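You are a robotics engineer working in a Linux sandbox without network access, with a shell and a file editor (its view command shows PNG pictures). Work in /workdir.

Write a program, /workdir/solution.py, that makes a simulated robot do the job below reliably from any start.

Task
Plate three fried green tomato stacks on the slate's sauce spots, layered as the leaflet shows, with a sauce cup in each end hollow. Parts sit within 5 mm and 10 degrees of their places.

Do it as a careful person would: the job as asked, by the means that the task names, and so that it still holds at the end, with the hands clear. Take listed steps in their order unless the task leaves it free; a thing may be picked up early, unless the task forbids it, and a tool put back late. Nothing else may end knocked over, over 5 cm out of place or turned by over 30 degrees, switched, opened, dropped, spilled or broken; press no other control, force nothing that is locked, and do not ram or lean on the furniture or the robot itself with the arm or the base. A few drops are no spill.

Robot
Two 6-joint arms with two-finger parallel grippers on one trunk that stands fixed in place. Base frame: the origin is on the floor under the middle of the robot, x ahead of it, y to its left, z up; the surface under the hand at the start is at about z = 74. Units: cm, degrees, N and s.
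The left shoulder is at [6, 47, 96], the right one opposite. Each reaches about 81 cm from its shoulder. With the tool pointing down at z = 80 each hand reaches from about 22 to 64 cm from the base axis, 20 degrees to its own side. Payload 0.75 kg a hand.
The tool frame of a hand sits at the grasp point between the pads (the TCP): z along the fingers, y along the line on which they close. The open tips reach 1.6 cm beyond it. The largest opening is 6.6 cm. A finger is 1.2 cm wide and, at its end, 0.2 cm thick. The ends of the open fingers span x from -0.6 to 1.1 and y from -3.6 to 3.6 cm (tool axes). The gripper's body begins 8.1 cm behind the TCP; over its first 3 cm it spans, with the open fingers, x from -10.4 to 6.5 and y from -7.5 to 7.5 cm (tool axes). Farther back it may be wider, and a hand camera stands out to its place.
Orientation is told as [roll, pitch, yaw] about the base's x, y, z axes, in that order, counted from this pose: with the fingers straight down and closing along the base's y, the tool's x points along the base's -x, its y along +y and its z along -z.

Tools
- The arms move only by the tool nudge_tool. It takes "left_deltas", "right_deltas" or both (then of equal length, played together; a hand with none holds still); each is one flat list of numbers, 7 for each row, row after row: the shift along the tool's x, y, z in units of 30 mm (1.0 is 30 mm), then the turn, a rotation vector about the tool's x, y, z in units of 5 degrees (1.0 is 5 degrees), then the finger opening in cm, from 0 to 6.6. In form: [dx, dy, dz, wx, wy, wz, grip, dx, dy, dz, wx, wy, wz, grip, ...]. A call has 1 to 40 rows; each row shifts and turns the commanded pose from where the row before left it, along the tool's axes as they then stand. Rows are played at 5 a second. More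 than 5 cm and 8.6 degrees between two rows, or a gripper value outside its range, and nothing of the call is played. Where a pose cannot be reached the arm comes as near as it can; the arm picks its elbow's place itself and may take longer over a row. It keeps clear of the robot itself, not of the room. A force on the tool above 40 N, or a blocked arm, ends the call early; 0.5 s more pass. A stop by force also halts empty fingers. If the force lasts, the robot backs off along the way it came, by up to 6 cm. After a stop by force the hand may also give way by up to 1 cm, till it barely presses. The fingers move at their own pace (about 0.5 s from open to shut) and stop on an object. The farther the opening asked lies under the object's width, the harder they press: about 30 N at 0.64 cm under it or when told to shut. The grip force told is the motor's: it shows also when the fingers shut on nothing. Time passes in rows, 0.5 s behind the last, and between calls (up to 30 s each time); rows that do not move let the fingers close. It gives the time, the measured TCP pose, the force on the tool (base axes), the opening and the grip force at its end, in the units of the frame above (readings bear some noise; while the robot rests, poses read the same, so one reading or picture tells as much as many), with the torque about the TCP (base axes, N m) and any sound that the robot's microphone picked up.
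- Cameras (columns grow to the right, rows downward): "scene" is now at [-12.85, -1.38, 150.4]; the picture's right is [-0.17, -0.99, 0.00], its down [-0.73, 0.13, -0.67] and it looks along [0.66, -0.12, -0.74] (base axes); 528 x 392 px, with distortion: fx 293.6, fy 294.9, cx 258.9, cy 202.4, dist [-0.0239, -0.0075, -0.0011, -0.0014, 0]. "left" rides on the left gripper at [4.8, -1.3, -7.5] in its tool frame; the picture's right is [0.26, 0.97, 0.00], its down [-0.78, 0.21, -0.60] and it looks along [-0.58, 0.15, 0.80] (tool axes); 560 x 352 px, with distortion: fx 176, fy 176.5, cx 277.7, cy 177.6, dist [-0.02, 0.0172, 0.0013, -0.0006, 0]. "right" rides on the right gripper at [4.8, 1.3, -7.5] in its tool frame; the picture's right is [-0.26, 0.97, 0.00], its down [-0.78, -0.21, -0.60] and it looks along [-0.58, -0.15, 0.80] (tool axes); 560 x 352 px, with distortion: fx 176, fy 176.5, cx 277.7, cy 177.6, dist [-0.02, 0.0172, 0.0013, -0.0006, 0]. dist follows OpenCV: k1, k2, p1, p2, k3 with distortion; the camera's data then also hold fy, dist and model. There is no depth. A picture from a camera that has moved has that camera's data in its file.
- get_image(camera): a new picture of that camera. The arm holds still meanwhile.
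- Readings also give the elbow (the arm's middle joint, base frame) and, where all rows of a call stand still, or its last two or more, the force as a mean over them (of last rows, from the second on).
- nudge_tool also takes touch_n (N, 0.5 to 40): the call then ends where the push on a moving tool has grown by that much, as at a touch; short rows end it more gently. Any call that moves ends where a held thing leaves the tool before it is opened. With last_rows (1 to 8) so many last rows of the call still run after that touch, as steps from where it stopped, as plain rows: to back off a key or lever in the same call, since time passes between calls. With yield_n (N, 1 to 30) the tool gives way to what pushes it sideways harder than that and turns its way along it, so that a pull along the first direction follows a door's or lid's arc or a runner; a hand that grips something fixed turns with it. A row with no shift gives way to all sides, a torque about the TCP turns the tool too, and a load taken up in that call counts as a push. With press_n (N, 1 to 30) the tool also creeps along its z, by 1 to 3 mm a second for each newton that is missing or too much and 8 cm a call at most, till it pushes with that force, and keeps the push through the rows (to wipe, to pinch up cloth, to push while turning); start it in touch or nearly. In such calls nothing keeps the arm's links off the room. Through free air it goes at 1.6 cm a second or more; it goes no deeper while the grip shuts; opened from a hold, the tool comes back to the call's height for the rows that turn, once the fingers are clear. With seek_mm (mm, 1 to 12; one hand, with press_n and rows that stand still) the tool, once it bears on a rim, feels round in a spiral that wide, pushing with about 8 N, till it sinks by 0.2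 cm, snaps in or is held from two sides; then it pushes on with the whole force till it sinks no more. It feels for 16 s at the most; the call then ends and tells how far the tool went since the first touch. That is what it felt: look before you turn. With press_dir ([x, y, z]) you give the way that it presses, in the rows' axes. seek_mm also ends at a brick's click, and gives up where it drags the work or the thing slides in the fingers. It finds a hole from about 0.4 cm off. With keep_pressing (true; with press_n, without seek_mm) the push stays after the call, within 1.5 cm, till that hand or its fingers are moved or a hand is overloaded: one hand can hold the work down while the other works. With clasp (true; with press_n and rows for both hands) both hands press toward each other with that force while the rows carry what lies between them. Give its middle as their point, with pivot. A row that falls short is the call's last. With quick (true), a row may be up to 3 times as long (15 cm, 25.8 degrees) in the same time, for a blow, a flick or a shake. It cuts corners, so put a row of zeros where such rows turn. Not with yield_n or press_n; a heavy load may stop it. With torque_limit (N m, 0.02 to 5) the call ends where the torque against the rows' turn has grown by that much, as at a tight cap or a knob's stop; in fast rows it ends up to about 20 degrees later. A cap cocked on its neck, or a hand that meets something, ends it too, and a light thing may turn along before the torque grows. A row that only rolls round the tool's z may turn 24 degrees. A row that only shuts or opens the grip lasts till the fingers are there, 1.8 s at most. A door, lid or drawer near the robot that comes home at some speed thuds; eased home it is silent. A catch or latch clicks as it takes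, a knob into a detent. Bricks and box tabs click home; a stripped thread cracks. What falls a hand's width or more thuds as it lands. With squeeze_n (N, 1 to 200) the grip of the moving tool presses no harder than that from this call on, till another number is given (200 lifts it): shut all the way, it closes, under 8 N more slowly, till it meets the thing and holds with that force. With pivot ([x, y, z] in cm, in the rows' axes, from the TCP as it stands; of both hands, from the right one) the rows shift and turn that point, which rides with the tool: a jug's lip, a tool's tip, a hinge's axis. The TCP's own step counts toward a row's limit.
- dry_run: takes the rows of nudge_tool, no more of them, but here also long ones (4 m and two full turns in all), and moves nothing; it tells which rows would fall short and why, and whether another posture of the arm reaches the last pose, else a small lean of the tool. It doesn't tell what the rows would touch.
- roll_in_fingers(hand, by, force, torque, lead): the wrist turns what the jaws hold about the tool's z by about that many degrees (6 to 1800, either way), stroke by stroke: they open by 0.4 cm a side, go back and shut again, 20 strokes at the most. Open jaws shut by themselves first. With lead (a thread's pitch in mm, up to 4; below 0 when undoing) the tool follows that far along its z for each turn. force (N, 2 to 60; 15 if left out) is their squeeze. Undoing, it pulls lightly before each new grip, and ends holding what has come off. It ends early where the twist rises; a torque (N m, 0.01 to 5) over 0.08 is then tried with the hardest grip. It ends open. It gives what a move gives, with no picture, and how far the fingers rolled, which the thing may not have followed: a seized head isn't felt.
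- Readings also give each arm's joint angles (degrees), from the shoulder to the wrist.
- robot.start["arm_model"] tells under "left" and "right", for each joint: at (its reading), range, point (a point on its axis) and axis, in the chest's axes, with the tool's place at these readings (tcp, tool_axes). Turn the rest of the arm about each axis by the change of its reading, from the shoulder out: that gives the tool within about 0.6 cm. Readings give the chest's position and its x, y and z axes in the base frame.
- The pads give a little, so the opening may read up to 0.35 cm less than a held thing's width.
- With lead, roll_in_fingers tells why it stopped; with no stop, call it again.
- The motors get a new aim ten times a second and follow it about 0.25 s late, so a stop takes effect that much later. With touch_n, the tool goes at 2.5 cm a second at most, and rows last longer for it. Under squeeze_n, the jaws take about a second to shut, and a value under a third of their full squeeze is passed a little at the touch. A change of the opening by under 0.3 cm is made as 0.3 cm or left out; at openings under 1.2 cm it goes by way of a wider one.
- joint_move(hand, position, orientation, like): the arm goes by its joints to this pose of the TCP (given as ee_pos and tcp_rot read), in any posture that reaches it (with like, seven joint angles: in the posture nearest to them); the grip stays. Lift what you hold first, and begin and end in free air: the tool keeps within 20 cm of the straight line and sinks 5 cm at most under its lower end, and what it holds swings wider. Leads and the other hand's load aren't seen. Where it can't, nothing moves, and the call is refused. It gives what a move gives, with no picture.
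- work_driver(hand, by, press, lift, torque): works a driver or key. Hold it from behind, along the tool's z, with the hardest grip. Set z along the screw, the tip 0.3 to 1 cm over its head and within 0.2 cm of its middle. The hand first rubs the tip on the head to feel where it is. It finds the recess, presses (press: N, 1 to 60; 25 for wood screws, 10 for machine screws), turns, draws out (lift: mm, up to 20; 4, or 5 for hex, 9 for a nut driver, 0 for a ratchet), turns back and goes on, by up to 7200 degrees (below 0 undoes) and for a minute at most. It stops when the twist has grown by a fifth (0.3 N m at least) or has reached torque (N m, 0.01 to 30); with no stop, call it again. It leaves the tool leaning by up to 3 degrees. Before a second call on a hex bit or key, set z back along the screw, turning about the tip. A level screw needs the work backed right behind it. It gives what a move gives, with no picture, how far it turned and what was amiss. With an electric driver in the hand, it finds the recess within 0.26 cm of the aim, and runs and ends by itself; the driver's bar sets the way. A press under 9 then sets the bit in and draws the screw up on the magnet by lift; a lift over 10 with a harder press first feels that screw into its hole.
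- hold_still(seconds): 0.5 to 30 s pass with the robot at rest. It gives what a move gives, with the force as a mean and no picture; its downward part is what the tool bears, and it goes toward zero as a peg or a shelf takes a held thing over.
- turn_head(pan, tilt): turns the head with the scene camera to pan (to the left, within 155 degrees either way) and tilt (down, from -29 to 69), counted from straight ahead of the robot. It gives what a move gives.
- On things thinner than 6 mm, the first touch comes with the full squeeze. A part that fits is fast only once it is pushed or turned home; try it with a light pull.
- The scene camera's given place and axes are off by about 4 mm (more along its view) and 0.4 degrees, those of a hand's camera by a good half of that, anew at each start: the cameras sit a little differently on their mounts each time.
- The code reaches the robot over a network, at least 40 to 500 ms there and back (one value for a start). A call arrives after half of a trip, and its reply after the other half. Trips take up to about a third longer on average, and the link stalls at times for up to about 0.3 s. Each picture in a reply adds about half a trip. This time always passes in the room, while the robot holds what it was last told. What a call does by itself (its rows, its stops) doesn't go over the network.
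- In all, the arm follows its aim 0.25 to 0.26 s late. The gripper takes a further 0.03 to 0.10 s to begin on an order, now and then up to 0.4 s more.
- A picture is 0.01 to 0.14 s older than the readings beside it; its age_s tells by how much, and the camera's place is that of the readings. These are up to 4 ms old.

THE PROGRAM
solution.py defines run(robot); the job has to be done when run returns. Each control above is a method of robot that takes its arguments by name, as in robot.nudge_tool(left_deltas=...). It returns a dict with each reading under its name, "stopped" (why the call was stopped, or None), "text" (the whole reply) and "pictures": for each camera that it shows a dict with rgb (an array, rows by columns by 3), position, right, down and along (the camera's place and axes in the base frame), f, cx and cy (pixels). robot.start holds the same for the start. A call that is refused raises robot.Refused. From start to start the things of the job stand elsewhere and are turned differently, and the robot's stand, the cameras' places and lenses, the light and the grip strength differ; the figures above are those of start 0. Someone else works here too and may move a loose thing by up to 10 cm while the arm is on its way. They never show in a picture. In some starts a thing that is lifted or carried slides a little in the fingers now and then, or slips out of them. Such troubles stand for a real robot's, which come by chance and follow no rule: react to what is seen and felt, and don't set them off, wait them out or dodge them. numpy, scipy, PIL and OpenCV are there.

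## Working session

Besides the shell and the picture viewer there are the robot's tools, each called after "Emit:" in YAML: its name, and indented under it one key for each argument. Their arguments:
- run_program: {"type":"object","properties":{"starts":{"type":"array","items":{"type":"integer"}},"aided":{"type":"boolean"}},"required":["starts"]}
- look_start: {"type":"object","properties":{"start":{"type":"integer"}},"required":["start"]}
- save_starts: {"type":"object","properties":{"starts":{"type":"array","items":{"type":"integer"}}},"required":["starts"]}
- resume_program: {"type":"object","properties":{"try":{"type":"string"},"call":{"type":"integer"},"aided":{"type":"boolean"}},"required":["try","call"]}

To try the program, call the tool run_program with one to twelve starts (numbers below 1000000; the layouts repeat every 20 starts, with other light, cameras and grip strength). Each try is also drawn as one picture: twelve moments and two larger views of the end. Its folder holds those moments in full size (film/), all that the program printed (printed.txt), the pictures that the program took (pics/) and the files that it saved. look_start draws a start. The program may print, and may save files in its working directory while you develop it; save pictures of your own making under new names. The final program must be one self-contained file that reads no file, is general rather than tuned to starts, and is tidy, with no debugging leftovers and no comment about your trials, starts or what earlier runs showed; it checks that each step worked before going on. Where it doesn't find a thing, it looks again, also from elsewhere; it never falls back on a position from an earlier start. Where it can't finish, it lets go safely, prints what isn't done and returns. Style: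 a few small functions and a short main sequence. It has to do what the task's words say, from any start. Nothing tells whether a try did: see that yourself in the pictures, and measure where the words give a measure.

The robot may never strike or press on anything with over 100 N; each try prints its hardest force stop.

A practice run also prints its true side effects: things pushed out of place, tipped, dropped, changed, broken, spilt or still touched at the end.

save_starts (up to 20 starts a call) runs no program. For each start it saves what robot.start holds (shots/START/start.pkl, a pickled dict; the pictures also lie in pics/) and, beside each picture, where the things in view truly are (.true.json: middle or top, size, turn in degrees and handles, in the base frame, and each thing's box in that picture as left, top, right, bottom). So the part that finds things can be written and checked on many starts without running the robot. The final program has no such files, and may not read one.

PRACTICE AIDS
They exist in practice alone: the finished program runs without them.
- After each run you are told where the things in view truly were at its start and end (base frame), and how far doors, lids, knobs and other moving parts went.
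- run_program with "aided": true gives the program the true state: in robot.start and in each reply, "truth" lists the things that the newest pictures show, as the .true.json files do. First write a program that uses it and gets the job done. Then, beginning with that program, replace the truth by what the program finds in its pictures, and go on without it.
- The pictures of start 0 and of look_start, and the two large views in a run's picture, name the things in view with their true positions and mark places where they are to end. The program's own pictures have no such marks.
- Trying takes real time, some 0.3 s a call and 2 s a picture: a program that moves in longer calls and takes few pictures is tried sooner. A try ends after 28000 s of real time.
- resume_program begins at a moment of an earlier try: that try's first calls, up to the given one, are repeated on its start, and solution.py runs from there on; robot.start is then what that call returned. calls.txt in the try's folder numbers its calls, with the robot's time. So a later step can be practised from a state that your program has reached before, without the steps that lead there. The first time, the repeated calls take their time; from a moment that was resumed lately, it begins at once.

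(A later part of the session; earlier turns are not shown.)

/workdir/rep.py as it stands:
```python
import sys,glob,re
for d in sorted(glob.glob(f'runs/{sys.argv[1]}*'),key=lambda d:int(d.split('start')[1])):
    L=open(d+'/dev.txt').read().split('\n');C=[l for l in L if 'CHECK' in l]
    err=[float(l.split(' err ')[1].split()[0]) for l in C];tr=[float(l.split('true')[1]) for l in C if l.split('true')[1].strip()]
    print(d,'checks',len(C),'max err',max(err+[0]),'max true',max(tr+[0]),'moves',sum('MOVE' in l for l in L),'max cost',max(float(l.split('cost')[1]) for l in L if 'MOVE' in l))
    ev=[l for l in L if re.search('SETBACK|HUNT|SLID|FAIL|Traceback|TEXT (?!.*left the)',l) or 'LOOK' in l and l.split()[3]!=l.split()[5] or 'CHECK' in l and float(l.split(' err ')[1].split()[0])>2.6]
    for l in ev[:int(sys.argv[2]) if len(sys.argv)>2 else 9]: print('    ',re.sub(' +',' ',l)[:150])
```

Emit:
run_program:
  starts: [41,45,48,49,53,59,87,89,90,57]
  aided: false

```text
start 41: the program ran to its end; ended at 917 s after 534 calls; force stops 0; side effects: none; picture: runs/020_start41/film.png
truly, at the start (base frame, cm): slate platter middle [41.5, 4.5, 74.8], turned -91.0 degrees; fried green tomato middle [52.0, 43.1, 75.1], turned -90.0 degrees; mozzarella round middle [49.0, -23.3, 74.9], turned -43.0 degrees; red tomato slice middle [40.0, -29.5, 74.9], turned 4.0 degrees; fried green tomato middle [52.0, 34.1, 75.1], turned 51.0 degrees; pickle chip middle [50.2, -43.5, 74.5], turned 63.0 degrees; fried green tomato middle [45.4, 43.1, 75.1], turned 145.0 degrees; ham round middle [40.0, -23.3, 74.9], turned -168.0 degrees; pimento cheese round middle [49.0, -29.5, 74.9], turned -121.0 degrees; fried green tomato middle [45.4, 34.1, 75.1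], turned -74.0 degrees; yellow cherry tomato half middle [40.9, -45.4, 74.9], turned -30.0 degrees; fried green tomato middle [38.8, 43.1, 75.1], turned 20.0 degrees; mozzarella round middle [31.0, -35.7, 74.9], turned 67.0 degrees; red tomato slice middle [31.0, -23.3, 74.9], turned 114.0 degrees; fried green tomato middle [38.8, 34.1, 75.1], turned 161.0 degrees; pickle chip middle [31.0, -29.5, 74.9], turned -152.0 degrees
truly, at the end (base frame, cm): slate platter middle [41.5, 4.5, 74.8], turned -91.0 degrees; fried green tomato middle [41.4, -5.0, 79.9], turned -170.0 degrees; red tomato slice middle [41.7, 14.1, 78.6], turned -16.0 degrees; fried green tomato middle [41.7, 14.1, 79.9], turned 36.0 degrees; pickle chip middle [41.6, 14.1, 81.1], turned 125.0 degrees; fried green tomato middle [41.3, -4.8, 76.3], turned 45.0 degrees; ham round middle [41.3, 4.6, 77.5], turned 162.0 degrees; pimento cheese round middle [41.5, 4.6, 78.6], turned -42.0 degrees; fried green tomato middle [41.7, 14.1, 76.3], turned -179.0 degrees; yellow cherry tomato half middle [41.5, 4.7, 81.4], turned -58.0 degrees; fried green tomato middle [41.6, 4.6, 76.3], turned 5.0 degrees; mozzarella round middle [41.6, 14.1, 77.5], turned 2.0 degrees; red tomato slice middle [41.4, -4.9, 78.6], turned 107.0 degrees; fried green tomato middle [41.5, 4.6, 79.9], turned 152.0 degrees; pickle chip middle [41.3, -5.0, 81.1], turned -118.0 degrees; pink sauce cup middle [41.8, 22.4, 76.8], turned -134.0 degrees
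Setback: the right arm was stopped: stopped in row 25 (right hand): the held thing left the tool; the commanded pose is now the measured one
Setback: the cherry tomato half is not where it was expected
Setback: the right arm was stopped: stopped in row 7 (right hand): the held thing left the tool; the commanded pose is now the measured one
Setback: the white sauce cup is not where it was expected
Setback: the white sauce cup or its place is out of reach
Done.

start 45: the program ran to its end; ended at 1155 s after 552 calls; force stops 0; side effects: none; picture: runs/020_start45/film.png
truly, at the start (base frame, cm): slate platter middle [50.2, -0.2, 74.8], turned -93.0 degrees; fried green tomato middle [55.0, 39.0, 75.1], turned -90.0 degrees; mozzarella round middle [54.0, -28.3, 74.9], turned -43.0 degrees; red tomato slice middle [45.0, -34.5, 74.9], turned 4.0 degrees; fried green tomato middle [55.0, 30.0, 75.1], turned 51.0 degrees; pickle chip middle [52.3, -53.3, 74.5], turned -94.0 degrees; fried green tomato middle [48.4, 39.0, 75.1], turned 145.0 degrees; ham round middle [45.0, -28.3, 74.9], turned -168.0 degrees; pimento cheese round middle [54.0, -34.5, 74.9], turned -121.0 degrees; fried green tomato middle [48.4, 30.0, 75.1], turned -74.0 degrees; yellow cherry tomato half middle [44.8, -49.9, 74.9], turned 115.0 degrees; fried green tomato middle [41.8, 39.0, 75.1], turned 20.0 degrees; mozzarella round middle [36.0, -40.7, 74.9], turned 67.0 degrees; red tomato slice middle [36.0, -28.3, 74.9], turned 114.0 degrees; fried green tomato middle [41.8, 30.0, 75.1], turned 161.0 degrees; pickle chip middle [36.0, -34.5, 74.9], turned -152.0 degrees
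truly, at the end (base frame, cm): slate platter middle [50.2, -0.2, 74.8], turned -93.0 degrees; fried green tomato middle [50.3, -0.3, 76.3], turned -155.0 degrees; red tomato slice middle [50.7, 9.2, 78.6], turned 69.0 degrees; fried green tomato middle [50.3, -0.2, 79.9], turned 36.0 degrees; pickle chip middle [50.5, 9.3, 81.1], turned -12.0 degrees; fried green tomato middle [50.7, 9.3, 76.3], turned 162.0 degrees; ham round middle [50.1, -0.3, 77.5], turned 151.0 degrees; pimento cheese round middle [50.3, -0.4, 78.6], turned -50.0 degrees; fried green tomato middle [49.8, -9.7, 79.9], turned 157.0 degrees; yellow cherry tomato half middle [50.1, -0.3, 81.4], turned -115.0 degrees; fried green tomato middle [49.7, -9.8, 76.3], turned -19.0 degrees; mozzarella round middle [50.7, 9.2, 77.5], turned 62.0 degrees; red tomato slice middle [49.7, -9.7, 78.6], turned 90.0 degrees; fried green tomato middle [50.7, 9.3, 79.9], turned 150.0 degrees; pickle chip middle [50.0, -9.6, 81.1], turned -65.0 degrees; pink sauce cup middle [51.0, 17.3, 77.1], turned -165.0 degrees
Setback: the fried tomato is not where it was expected
Setback: the left arm was stopped: stopped in row 7 (left hand): the held thing left the tool; the commanded pose is now the measured one
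Done.

start 48: the program ran to its end; ended at 971 s after 540 calls; force stops 0; side effects: none; picture: runs/020_start48/film.png
truly, at the start (base frame, cm): slate platter middle [47.6, 4.7, 74.8], turned -93.0 degrees; fried green tomato middle [53.5, 44.3, 75.1], turned -97.0 degrees; mozzarella round middle [54.2, -23.5, 74.9], turned -42.0 degrees; red tomato slice middle [45.3, -29.8, 74.9], turned 5.0 degrees; fried green tomato middle [52.4, 35.4, 75.1], turned 44.0 degrees; pickle chip middle [55.5, -47.8, 74.5], turned 79.0 degrees; fried green tomato middle [46.9, 45.1, 75.1], turned 138.0 degrees; ham round middle [45.2, -23.6, 74.9], turned -167.0 degrees; pimento cheese round middle [54.3, -29.7, 74.9], turned -120.0 degrees; fried green tomato middle [45.8, 36.2, 75.1], turned -81.0 degrees; yellow cherry tomato half middle [49.2, -54.0, 74.9], turned -15.0 degrees; fried green tomato middle [40.4, 45.9, 75.1], turned 13.0 degrees; mozzarella round middle [36.3, -36.2, 74.9], turned 68.0 degrees; red tomato slice middle [36.2, -23.8, 74.9], turned 115.0 degrees; fried green tomato middle [39.3, 37.0, 75.1], turned 154.0 degrees; pickle chip middle [36.3, -30.0, 74.9], turned -151.0 degrees
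truly, at the end (base frame, cm): slate platter middle [47.6, 4.7, 74.8], turned -93.0 degrees; fried green tomato middle [47.1, -4.8, 79.9], turned -107.0 degrees; mozzarella round middle [47.0, -4.8, 77.5], turned -56.0 degrees; red tomato slice middle [48.3, 14.1, 78.6], turned 17.0 degrees; fried green tomato middle [47.1, -4.8, 76.3], turned -36.0 degrees; pickle chip middle [48.1, 14.1, 81.1], turned 178.0 degrees; fried green tomato middle [47.6, 4.7, 76.3], turned 57.0 degrees; ham round middle [47.4, 4.7, 77.5], turned 158.0 degrees; pimento cheese round middle [47.6, 4.8, 78.6], turned -44.0 degrees; fried green tomato middle [47.6, 4.7, 79.9], turned -166.0 degrees; yellow cherry tomato half middle [47.6, 4.7, 81.4], turned -18.0 degrees; fried green tomato middle [48.1, 14.0, 76.3], turned 2.0 degrees; mozzarella round middle [48.1, 14.2, 77.5], turned 48.0 degrees; red tomato slice middle [47.0, -4.7, 78.6], turned 106.0 degrees; fried green tomato middle [48.1, 14.2, 79.9], turned 64.0 degrees; pickle chip middle [47.0, -4.8, 81.1], turned -70.0 degrees
Setback: the red tomato is not where it was expected
Setback: the red tomato is not where it was expected
Setback: the red tomato is not where it was expected
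Setback: the left arm was stopped: out of reach
Setback: the red tomato is not where it was expected
Setback: the red tomato is not where it was expected
Done.

start 49: the program ran to its end; ended at 787 s after 427 calls; force stops 0; side effects: none; picture: runs/020_start49/film.png
truly, at the start (base frame, cm): slate platter middle [45.0, 5.2, 74.8], turned -85.0 degrees; fried green tomato middle [50.0, 44.0, 75.1], turned -90.0 degrees; mozzarella round middle [49.1, -22.8, 74.9], turned -43.0 degrees; red tomato slice middle [40.2, -29.1, 74.9], turned 4.0 degrees; fried green tomato middle [50.0, 35.0, 75.1], turned 51.0 degrees; pickle chip middle [39.2, -47.2, 74.5], turned 141.0 degrees; fried green tomato middle [43.4, 44.0, 75.1], turned 145.0 degrees; ham round middle [40.1, -22.9, 74.9], turned -168.0 degrees; pimento cheese round middle [49.2, -29.0, 74.9], turned -121.0 degrees; fried green tomato middle [43.4, 35.0, 75.1], turned -74.0 degrees; yellow cherry tomato half middle [33.3, -45.7, 74.9], turned 61.0 degrees; fried green tomato middle [36.8, 44.0, 75.1], turned 20.0 degrees; mozzarella round middle [31.2, -35.4, 74.9], turned 67.0 degrees; red tomato slice middle [31.1, -23.0, 74.9], turned 114.0 degrees; fried green tomato middle [36.8, 35.0, 75.1], turned 161.0 degrees; pickle chip middle [31.2, -29.2, 74.9], turned -152.0 degrees
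truly, at the end (base frame, cm): slate platter middle [45.0, 5.2, 74.8], turned -85.0 degrees; fried green tomato middle [44.2, 14.7, 79.9], turned -153.0 degrees; mozzarella round middle [45.6, -4.2, 77.5], turned -52.0 degrees; red tomato slice middle [44.3, 14.7, 78.6], turned 61.0 degrees; fried green tomato middle [45.7, -4.2, 79.9], turned -35.0 degrees; pickle chip middle [22.9, 5.4, 74.5], turned -149.0 degrees; fried green tomato middle [45.0, 5.2, 76.3], turned 59.0 degrees; ham round middle [44.9, 5.2, 77.5], turned 162.0 degrees; fried green tomato middle [45.8, -4.2, 76.3], turned -164.0 degrees; yellow cherry tomato half middle [45.0, 5.2, 81.4], turned -160.0 degrees; fried green tomato middle [44.2, 14.7, 76.3], turned 8.0 degrees; red tomato slice middle [45.6, -4.1, 78.6], turned 107.0 degrees; fried green tomato middle [45.0, 5.2, 79.9], turned 76.0 degrees; pickle chip middle [44.3, 14.7, 81.1], turned -97.0 degrees; pink sauce cup middle [30.0, 35.0, 76.1], turned -90.0 degrees; white sauce cup middle [30.0, 44.0, 76.1], turned -90.0 degrees
Setback: the pickle is not where it was expected
Setback: the pickle or its place is out of reach
Setback: the pickle or its place is out of reach
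Setback: the pickle or its place is out of reach
Setback: the pickle or its place is out of reach
Setback: the pickle or its place is out of reach
Setback: the pickle or its place is out of reach
Setback: the pickle or its place is out of reach
Setback: the pickle or its place is out of reach
Setback: the pickle or its place is out of reach
Setback: the pickle or its place is out of reach
Setback: the pickle or its place is out of reach
Setback: the pickle or its place is out of reach
Setback: the pickle or its place is out of reach
Not done: pickle at place 3; pink sauce cup at place 0; white sauce cup at place 4;

start 53: the program ran to its end; ended at 917 s after 532 calls; force stops 0; side effects: stacks pickle04 broken; picture: runs/020_start53/film.png
truly, at the start (base frame, cm): slate platter middle [46.1, 9.5, 74.8], turned -90.0 degrees; fried green tomato middle [54.5, 47.8, 75.1], turned -93.0 degrees; mozzarella round middle [54.0, -18.3, 74.9], turned -43.0 degrees; red tomato slice middle [45.0, -24.5, 74.9], turned 4.0 degrees; fried green tomato middle [54.1, 38.8, 75.1], turned 48.0 degrees; pickle chip middle [38.2, -41.6, 74.5], turned -123.0 degrees; fried green tomato middle [47.9, 48.1, 75.1], turned 142.0 degrees; ham round middle [45.0, -18.3, 74.9], turned -168.0 degrees; pimento cheese round middle [54.0, -24.5, 74.9], turned -121.0 degrees; fried green tomato middle [47.5, 39.1, 75.1], turned -77.0 degrees; yellow cherry tomato half middle [52.1, -41.3, 74.9], turned 72.0 degrees; fried green tomato middle [41.3, 48.4, 75.1], turned 17.0 degrees; mozzarella round middle [36.0, -30.7, 74.9], turned 67.0 degrees; red tomato slice middle [36.0, -18.3, 74.9], turned 114.0 degrees; fried green tomato middle [40.9, 39.4, 75.1],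 turned 158.0 degrees; pickle chip middle [36.0, -24.5, 74.9], turned -152.0 degrees
truly, at the end (base frame, cm): slate platter middle [46.1, 9.5, 74.8], turned -90.0 degrees; fried green tomato middle [46.1, 19.0, 79.9], turned -117.0 degrees; red tomato slice middle [46.1, 18.9, 78.6], turned 20.0 degrees; fried green tomato middle [46.3, 9.6, 79.9], turned 23.0 degrees; pickle chip middle [46.1, 0.1, 81.1], turned -4.0 degrees; fried green tomato middle [46.1, -0.1, 79.9], turned 138.0 degrees; ham round middle [45.9, 9.4, 77.5], turned 162.0 degrees; pimento cheese round middle [46.1, 9.5, 78.6], turned -47.0 degrees; fried green tomato middle [46.0, 0.1, 76.3], turned -167.0 degrees; yellow cherry tomato half middle [46.0, 9.4, 81.4], turned 171.0 degrees; fried green tomato middle [46.0, 19.0, 76.3], turned 13.0 degrees; mozzarella round middle [46.0, 18.9, 77.5], turned 22.0 degrees; red tomato slice middle [46.1, 0.0, 78.6], turned 168.0 degrees; fried green tomato middle [46.0, 9.6, 76.3], turned 153.0 degrees; pickle chip middle [46.0, 19.0, 81.1], turned -89.0 degrees; pink sauce cup middle [45.9, 27.4, 76.8], turned -143.0 degrees
Setback: the red tomato is not where it was expected
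Done.

start 59: the program ran to its end; ended at 844 s after 496 calls; force stops 0; side effects: none; picture: runs/020_start59/film.png
truly, at the start (base frame, cm): slate platter middle [45.6, 0.2, 74.8], turned 85.0 degrees; fried green tomato middle [55.2, 39.4, 75.1], turned -91.0 degrees; mozzarella round middle [53.3, -28.2, 74.9], turned -45.0 degrees; red tomato slice middle [44.2, -34.2, 74.9], turned 2.0 degrees; fried green tomato middle [55.0, 30.4, 75.1], turned 50.0 degrees; pickle chip middle [56.8, -54.5, 74.5], turned -138.0 degrees; fried green tomato middle [48.6, 39.5, 75.1], turned 144.0 degrees; ham round middle [44.4, -28.0, 74.9], turned -170.0 degrees; pimento cheese round middle [53.2, -34.4, 74.9], turned -123.0 degrees; fried green tomato middle [48.4, 30.5, 75.1], turned -75.0 degrees; yellow cherry tomato half middle [44.9, -49.2, 74.9], turned -76.0 degrees; fried green tomato middle [42.0, 39.7, 75.1], turned 19.0 degrees; mozzarella round middle [35.0, -40.1, 74.9], turned 65.0 degrees; red tomato slice middle [35.4, -27.7, 74.9], turned 112.0 degrees; fried green tomato middle [41.8, 30.7, 75.1], turned 160.0 degrees; pickle chip middle [35.2, -33.9, 74.9], turned -154.0 degrees
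truly, at the end (base frame, cm): slate platter middle [45.6, 0.2, 74.8], turned 85.0 degrees; fried green tomato middle [45.7, 0.1, 79.9], turned -155.0 degrees; red tomato slice middle [46.4, 9.5, 78.6], turned 14.0 degrees; fried green tomato middle [45.6, 0.3, 76.3], turned 5.0 degrees; pickle chip middle [46.4, 9.6, 81.1], turned 7.0 degrees; fried green tomato middle [44.9, -9.2, 79.9], turned 55.0 degrees; ham round middle [45.6, 0.2, 77.5], turned 154.0 degrees; pimento cheese round middle [45.6, 0.3, 78.6], turned -58.0 degrees; fried green tomato middle [44.9, -9.2, 76.3], turned -166.0 degrees; yellow cherry tomato half middle [45.6, 0.2, 81.4], turned -92.0 degrees; fried green tomato middle [46.5, 9.5, 79.9], turned -3.0 degrees; mozzarella round middle [46.4, 9.6, 77.5], turned 21.0 degrees; fried green tomato middle [46.4, 9.6, 76.3], turned 145.0 degrees; pickle chip middle [44.8, -9.3, 81.1], turned -119.0 degrees; pink sauce cup middle [44.1, -17.6, 76.8], turned -95.0 degrees; white sauce cup middle [47.0, 17.9, 76.8], turned -147.0 degrees
Setback: the pink sauce cup is not where it was expected
Done.

start 87: the program ran to its end; ended at 967 s after 490 calls; force stops 0; side effects: none; picture: runs/020_start87/film.png
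truly, at the start (base frame, cm): slate platter middle [42.5, 15.2, 74.8], turned -94.0 degrees; fried green tomato middle [51.6, 53.9, 75.1], turned -92.0 degrees; mozzarella round middle [49.2, -13.2, 74.9], turned -44.0 degrees; red tomato slice middle [40.0, -19.2, 74.9], turned 3.0 degrees; fried green tomato middle [51.3, 44.9, 75.1], turned 49.0 degrees; pickle chip middle [50.6, -38.4, 74.5], turned 149.0 degrees; fried green tomato middle [45.0, 54.1, 75.1], turned 143.0 degrees; ham round middle [40.2, -13.0, 74.9], turned -169.0 degrees; pimento cheese round middle [49.0, -19.4, 74.9], turned -122.0 degrees; fried green tomato middle [44.7, 45.1, 75.1], turned -76.0 degrees; yellow cherry tomato half middle [41.2, -27.2, 75.2], turned -120.0 degrees; fried green tomato middle [38.4, 54.4, 75.1], turned 18.0 degrees; mozzarella round middle [30.9, -25.1, 74.9], turned 66.0 degrees; red tomato slice middle [31.2, -12.8, 74.9], turned 113.0 degrees; fried green tomato middle [38.1, 45.4, 75.1], turned 159.0 degrees; pickle chip middle [31.0, -18.9, 74.9], turned -153.0 degrees
truly, at the end (base frame, cm): slate platter middle [42.5, 15.2, 74.8], turned -94.0 degrees; fried green tomato middle [42.6, 15.2, 79.9], turned -122.0 degrees; mozzarella round middle [41.8, 5.7, 77.5], turned -43.0 degrees; red tomato slice middle [41.9, 5.6, 78.6], turned 73.0 degrees; fried green tomato middle [43.3, 24.6, 79.9], turned 38.0 degrees; pickle chip middle [43.3, 24.6, 81.1], turned -114.0 degrees; fried green tomato middle [43.2, 24.6, 76.3], turned 138.0 degrees; ham round middle [42.6, 15.1, 77.5], turned 123.0 degrees; pimento cheese round middle [42.5, 15.1, 78.6], turned -114.0 degrees; fried green tomato middle [41.8, 5.8, 76.3], turned -161.0 degrees; yellow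 cherry tomato half middle [42.5, 15.3, 81.4], turned -120.0 degrees; fried green tomato middle [41.8, 5.7, 79.9], turned 13.0 degrees; mozzarella round middle [43.2, 24.7, 77.5], turned 31.0 degrees; red tomato slice middle [43.2, 24.8, 78.6], turned 98.0 degrees; fried green tomato middle [42.6, 15.2, 76.3], turned 149.0 degrees; pickle chip middle [41.8, 5.6, 81.1], turned -78.0 degrees
Done.

start 89: the program ran to its end; ended at 853 s after 460 calls; force stops 0; side effects: none; picture: runs/020_start89/film.png
truly, at the start (base frame, cm): slate platter middle [45.0, 5.2, 74.8], turned -85.0 degrees; fried green tomato middle [50.0, 44.0, 75.1], turned -90.0 degrees; mozzarella round middle [49.1, -22.8, 74.9], turned -43.0 degrees; red tomato slice middle [40.2, -29.1, 74.9], turned 4.0 degrees; fried green tomato middle [50.0, 35.0, 75.1], turned 51.0 degrees; pickle chip middle [39.2, -47.2, 74.5], turned 141.0 degrees; fried green tomato middle [43.4, 44.0, 75.1], turned 145.0 degrees; ham round middle [40.1, -22.9, 74.9], turned -168.0 degrees; pimento cheese round middle [49.2, -29.0, 74.9], turned -121.0 degrees; fried green tomato middle [43.4, 35.0, 75.1], turned -74.0 degrees; yellow cherry tomato half middle [33.3, -45.7, 74.9], turned 61.0 degrees; fried green tomato middle [36.8, 44.0, 75.1], turned 20.0 degrees; mozzarella round middle [31.2, -35.4, 74.9], turned 67.0 degrees; red tomato slice middle [31.1, -23.0, 74.9], turned 114.0 degrees; fried green tomato middle [36.8, 35.0, 75.1], turned 161.0 degrees; pickle chip middle [31.2, -29.2, 74.9], turned -152.0 degrees
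truly, at the end (base frame, cm): slate platter middle [45.0, 5.2, 74.8], turned -85.0 degrees; fried green tomato middle [45.8, -4.2, 79.9], turned -160.0 degrees; mozzarella round middle [44.2, 14.7, 77.5], turned -16.0 degrees; red tomato slice middle [44.3, 14.7, 78.6], turned 71.0 degrees; fried green tomato middle [44.2, 14.7, 79.9], turned 37.0 degrees; pickle chip middle [44.0, 14.7, 81.1], turned -125.0 degrees; fried green tomato middle [44.9, 5.3, 76.3], turned 60.0 degrees; ham round middle [44.9, 5.2, 77.5], turned 161.0 degrees; pimento cheese round middle [44.9, 5.2, 78.6], turned -35.0 degrees; fried green tomato middle [45.7, -4.2, 76.3], turned -169.0 degrees; yellow cherry tomato half middle [44.8, 5.2, 81.4], turned 31.0 degrees; fried green tomato middle [44.3, 14.7, 76.3], turned -74.0 degrees; red tomato slice middle [45.8, -4.1, 78.6], turned 105.0 degrees; fried green tomato middle [44.9, 5.2, 79.9], turned 160.0 degrees; pickle chip middle [45.7, -4.2, 81.1], turned -67.0 degrees; pink sauce cup middle [43.4, 23.0, 76.8], turned -130.0 degrees
Done.

start 90: the program ran to its end; ended at 1068 s after 539 calls; force stops 0; side effects: none; picture: runs/020_start90/film.png
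truly, at the start (base frame, cm): slate platter middle [48.6, 5.5, 74.8], turned -93.0 degrees; fried green tomato middle [60.0, 44.0, 75.1], turned -90.0 degrees; mozzarella round middle [58.4, -23.0, 74.9], turned -42.0 degrees; red tomato slice middle [49.5, -29.3, 74.9], turned 5.0 degrees; fried green tomato middle [60.0, 35.0, 75.1], turned 51.0 degrees; pickle chip middle [49.4, -47.2, 74.5], turned -141.0 degrees; fried green tomato middle [53.4, 44.0, 75.1], turned 145.0 degrees; ham round middle [49.4, -23.1, 74.9], turned -167.0 degrees; pimento cheese round middle [58.5, -29.2, 74.9], turned -120.0 degrees; fried green tomato middle [53.4, 35.0, 75.1], turned -74.0 degrees; yellow cherry tomato half middle [58.1, -44.3, 74.9], turned 7.0 degrees; fried green tomato middle [46.8, 44.0, 75.1], turned 20.0 degrees; mozzarella round middle [40.6, -35.6, 74.9], turned 68.0 degrees; red tomato slice middle [40.4, -23.2, 74.9], turned 115.0 degrees; fried green tomato middle [46.8, 35.0, 75.1], turned 161.0 degrees; pickle chip middle [40.5, -29.4, 74.9], turned -151.0 degrees
truly, at the end (base frame, cm): slate platter middle [48.6, 5.5, 74.8], turned -93.0 degrees; fried green tomato middle [46.8, -4.7, 79.5], turned -158.0 degrees; mozzarella round middle [46.0, -4.7, 77.4], turned -52.0 degrees; red tomato slice middle [49.2, 15.0, 78.6], turned -2.0 degrees; fried green tomato middle [49.3, 14.9, 79.9], turned -3.0 degrees; pickle chip middle [49.2, 14.9, 81.1], turned -3.0 degrees; fried green tomato middle [47.7, -4.1, 76.2], turned 57.0 degrees; ham round middle [48.5, 5.5, 77.5], turned 164.0 degrees; pimento cheese round middle [48.6, 5.6, 78.6], turned -50.0 degrees; fried green tomato middle [49.3, 14.9, 76.3], turned -175.0 degrees; yellow cherry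 tomato half middle [56.3, -4.9, 74.9], turned 43.0 degrees; fried green tomato middle [48.6, 5.5, 76.3], turned -59.0 degrees; fried green tomato middle [48.7, 5.4, 79.9], turned 156.0 degrees; pickle chip middle [40.5, -29.4, 74.9], turned -151.0 degrees; pink sauce cup middle [40.0, 35.0, 76.1], turned -90.0 degrees; white sauce cup middle [40.0, 44.0, 76.1], turned -90.0 degrees
Setback: the right arm was stopped: stopped in row 23 (right hand): the held thing left the tool; the commanded pose is now the measured one
Setback: the fingers do not get round the cherry tomato half
Setback: the fingers do not get round the cherry tomato half
Setback: the fingers do not get round the cherry tomato half
Setback: the fingers do not get round the cherry tomato half
Setback: the fingers do not get round the cherry tomato half
Setback: the fingers do not get round the cherry tomato half
Setback: the fingers do not get round the cherry tomato half
Setback: the fingers do not get round the cherry tomato half
Setback: the cherry tomato half is not where it was expected
Setback: the fingers do not get round the cherry tomato half
Setback: the fingers do not get round the cherry tomato half
Not done: cherry tomato half at place 2; pickle at place 3; pink sauce cup at place 0; white sauce cup at place 4;

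start 57: the program ran to its end; ended at 831 s after 476 calls; force stops 0; side effects: none; picture: runs/020_start57/film.png
truly, at the start (base frame, cm): slate platter middle [44.5, 0.1, 74.8], turned -90.0 degrees; fried green tomato middle [53.0, 39.2, 75.1], turned -90.0 degrees; mozzarella round middle [55.4, -27.3, 74.9], turned -43.0 degrees; red tomato slice middle [46.5, -33.5, 74.9], turned 4.0 degrees; fried green tomato middle [53.1, 30.2, 75.1], turned 51.0 degrees; pickle chip middle [42.4, -51.9, 74.5], turned 143.0 degrees; fried green tomato middle [46.4, 39.2, 75.1], turned 145.0 degrees; ham round middle [46.4, -27.3, 74.9], turned -168.0 degrees; pimento cheese round middle [55.5, -33.5, 74.9], turned -121.0 degrees; fried green tomato middle [46.5, 30.2, 75.1], turned -74.0 degrees; yellow cherry tomato half middle [55.9, -49.7, 74.9], turned 120.0 degrees; fried green tomato middle [39.8, 39.1, 75.1], turned 20.0 degrees; mozzarella round middle [37.5, -39.7, 74.9], turned 67.0 degrees; red tomato slice middle [37.4, -27.3, 74.9], turned 114.0 degrees; fried green tomato middle [39.9, 30.1, 75.1], turned 161.0 degrees; pickle chip middle [37.5, -33.5, 74.9], turned -152.0 degrees
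truly, at the end (base frame, cm): slate platter middle [44.5, 0.1, 74.8], turned -90.0 degrees; fried green tomato middle [44.5, -9.5, 79.9], turned -177.0 degrees; mozzarella round middle [44.4, -9.4, 77.5], turned -47.0 degrees; red tomato slice middle [44.7, 9.5, 78.6], turned 5.0 degrees; fried green tomato middle [44.4, -9.3, 76.3], turned -29.0 degrees; pickle chip middle [44.6, 9.5, 81.1], turned -112.0 degrees; fried green tomato middle [44.6, 0.1, 76.3], turned 56.0 degrees; ham round middle [44.5, 0.1, 77.5], turned 162.0 degrees; pimento cheese round middle [44.6, 0.3, 78.6], turned -82.0 degrees; fried green tomato middle [44.7, 9.5, 76.3], turned -88.0 degrees; yellow cherry tomato half middle [44.4, -0.1, 81.4], turned 175.0 degrees; fried green tomato middle [44.7, 9.5, 79.9], turned 5.0 degrees; mozzarella round middle [44.6, 9.6, 77.5], turned 17.0 degrees; red tomato slice middle [44.5, -9.4, 78.6], turned 100.0 degrees; fried green tomato middle [44.7, 0.0, 79.9], turned 74.0 degrees; pickle chip middle [44.6, -9.3, 81.1], turned -111.0 degrees
Done.
```

```bash
cd /workdir && python3 rep.py 020 0; echo == 53; awk '/MOVE pickle/{c=1} /MOVE/&&!/pickle/{c=0} c' runs/020_start53/dev.txt | grep -vE "slate|LOOK" | tr -s ' ' | sed 's/ tilt.*sup/ sup/' | cut -c1-130; ls runs/020_start53; cat runs/020_start53/printed.txt | tail -5 | cut -c1-300
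```

```text
runs/020_start41 checks 17 max err 1.8 max true 0 moves 25 max cost 21.5
runs/020_start45 checks 17 max err 2.0 max true 0 moves 25 max cost 4.7
runs/020_start48 checks 17 max err 2.4 max true 0 moves 28 max cost 10.2
runs/020_start49 checks 14 max err 2.6 max true 0 moves 19 max cost 4.7
runs/020_start53 checks 18 max err 4.4 max true 0 moves 22 max cost 21.5
runs/020_start57 checks 17 max err 2.6 max true 0 moves 21 max cost 7.4
runs/020_start59 checks 17 max err 1.5 max true 0 moves 22 max cost 4.9
runs/020_start87 checks 17 max err 1.7 max true 0 moves 22 max cost 6.3
runs/020_start89 checks 17 max err 1.6 max true 0 moves 21 max cost 5.5
runs/020_start90 checks 13 max err 1.3 max true 0 moves 28 max cost 80.3
== 53
[355 616] MOVE pickle right [ 35.59 -24.79 74.37] -> None [31.6 0. 74. ] lean 0 yaws 10 55 cost 3.0
[357 622] part pickle [ 35.55 -24.9 74.51] d_mm [-0.4 -1. 1.4] sup 0.9 
[359 624] part pickle [ 35.55 -24.86 74.39] d_mm [-0.1 0.3 -1.2] sup 0.96 
[361 629] grip 0 -> 2.52 moved [0.2 1.2 0. ]
[363 631] part pickle [ 35.6 -24.86 76.41] d_mm [-1.4 -0.6 -1.8] sup 0.87 
[363 631] load [-1.7 -0.3 -1.3] axis [ 1.3 -0. ] w 2.57
[366 639] grip 4.5 -> 4.46 moved [0.1 0.2 0.2]
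[371 649] MOVE pickle left [31.61 -0.3 74. ] -> 1 [45.37 18.81 80.48] lean 0 yaws -55 -35 cost 0.0
[373 656] part pickle [31.57 -0.21 73.83] d_mm [-0.4 0.9 -1.7] sup 1.0 
[375 658] part pickle [31.56 -0.19 73.82] d_mm [-0.1 0.3 -0.1] sup 0.89 
[377 661] trim [ 0.1 2. -0.5] -> [ 0.3 0.7 -0.1] calls 2
[379 666] grip 0 -> 2.52 moved [ 0.4 -0.5 0.5]
[381 668] part pickle [31.62 -0.31 76.36] d_mm [-0.7 1.2 -1.4] sup 0.75 
[381 668] load [-1.5 0.1 -1.1] axis [0.6 0.1] w 2.57
[383 672] part pickle [45.29 18.92 82.57] d_mm [-1.2 0.9 -1.3] sup 0.8 
[383 672] load [-1.7 0. -1. ] axis [1.6 0.1] w 2.57
[385 675] part pickle [45.45 18.69 80.87] d_mm [-0.5 0.5 -2.6] sup 0.76 
[385 675] load [-1.2 0. -1.7] axis [0.6 0.1] w 2.57
[386 677] trim [ 0.3 -1.3 0.4] -> [ 0.6 -0. 0.5] calls 1
[387 678] trim [ 0.6 -0. 4. ] -> [-0.2 0.5 -0.1] calls 1
[388 678] part pickle [45.33 18.81 80.61] d_mm [-1. 0.8 -1.5] sup 0.84 
[388 678] load [-1.5 0.1 -1.1] axis [0.8 0. ] w 2.57
[389 680] grip 4.5 -> 4.46 moved [0.3 0.4 0.1]
[391 682] part pickle [45.32 18.83 80.47] d_mm [-0.4 0.2 -0.1] sup 0.9 
[391 682] CHECK pickle 1 l lean 2 w 2.57 held [-0.5 0.1 1.5] end [-0.4 -0. -0.1] err 0.4 true 
[441 761] MOVE pickle right [ 37.84 -42. 74. ] -> 3 [45.48 -0.19 80.48] lean 14 yaws -70 50 cost 1.3
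[443 766] part pickle [ 38.11 -41.95 74.02] d_mm [2.7 0.5 0.2] sup 1.0 
[445 768] part pickle [ 38.07 -41.95 73.98] d_mm [-0.3 0.1 -0.4] sup 0.99 
[446 770] trim [ 1.4 -1.2 3.6] -> [-0.6 -0.8 -0.7] calls 1
[448 774] grip 0 -> 2.57 moved [ 0.6 -0. 0.1]
[450 776] part pickle [ 38.24 -41.95 76.11] d_mm [-0.1 -0.6 -0.7] sup 0.92 
[450 776] load [ 0.2 -0.2 -0.3] axis [ 1.3 -0.2] w 2.4
[452 783] part pickle [45.59 -0.3 82.96] d_mm [ 0.4 0. -0.5] sup 0.94 
[452 783] load [ 0. -0.2 -0.2] axis [ 1.3 -0.1] w 2.4
[454 785] part pickle [45.37 -0.34 80.92] d_mm [ 0.6 0.2 -0.8] sup 0.95 
[454 785] load [ 0.2 -0.2 -0.4] axis [ 0.9 -0.1] w 2.4
[456 788] trim [-0.9 -1.7 0.1] -> [-0. -0. 1.3] calls 2
[458 792] trim [-0. -0. 4.8] -> [ 0.7 0.2 -0.5] calls 2
[459 792] part pickle [45.59 -0.14 80.52] d_mm [ 0.5 0.2 -0.8] sup 0.97 
[459 792] load [ 0.1 -0.2 -0.4] axis [ 1.4 -0.1] w 2.4
[460 793] grip 4.5 -> 4.51 moved [ 0.1 -0.5 -0.3]
[462 795] part pickle [45.6 -0.09 80.33] d_mm [ 1.2 1. -1.5] sup 0.9 
[462 795] CHECK pickle 3 r lean 16 w 2.4 held [ 0.6 -0.1 0.8] end [ 1.6 -0.3 -1.5] err 1.7 true 
calls.txt
dev.txt
film
film.png
pics
printed.txt
rec.pkl
solution.py
Setback: the red tomato is not where it was expected
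Done.
```

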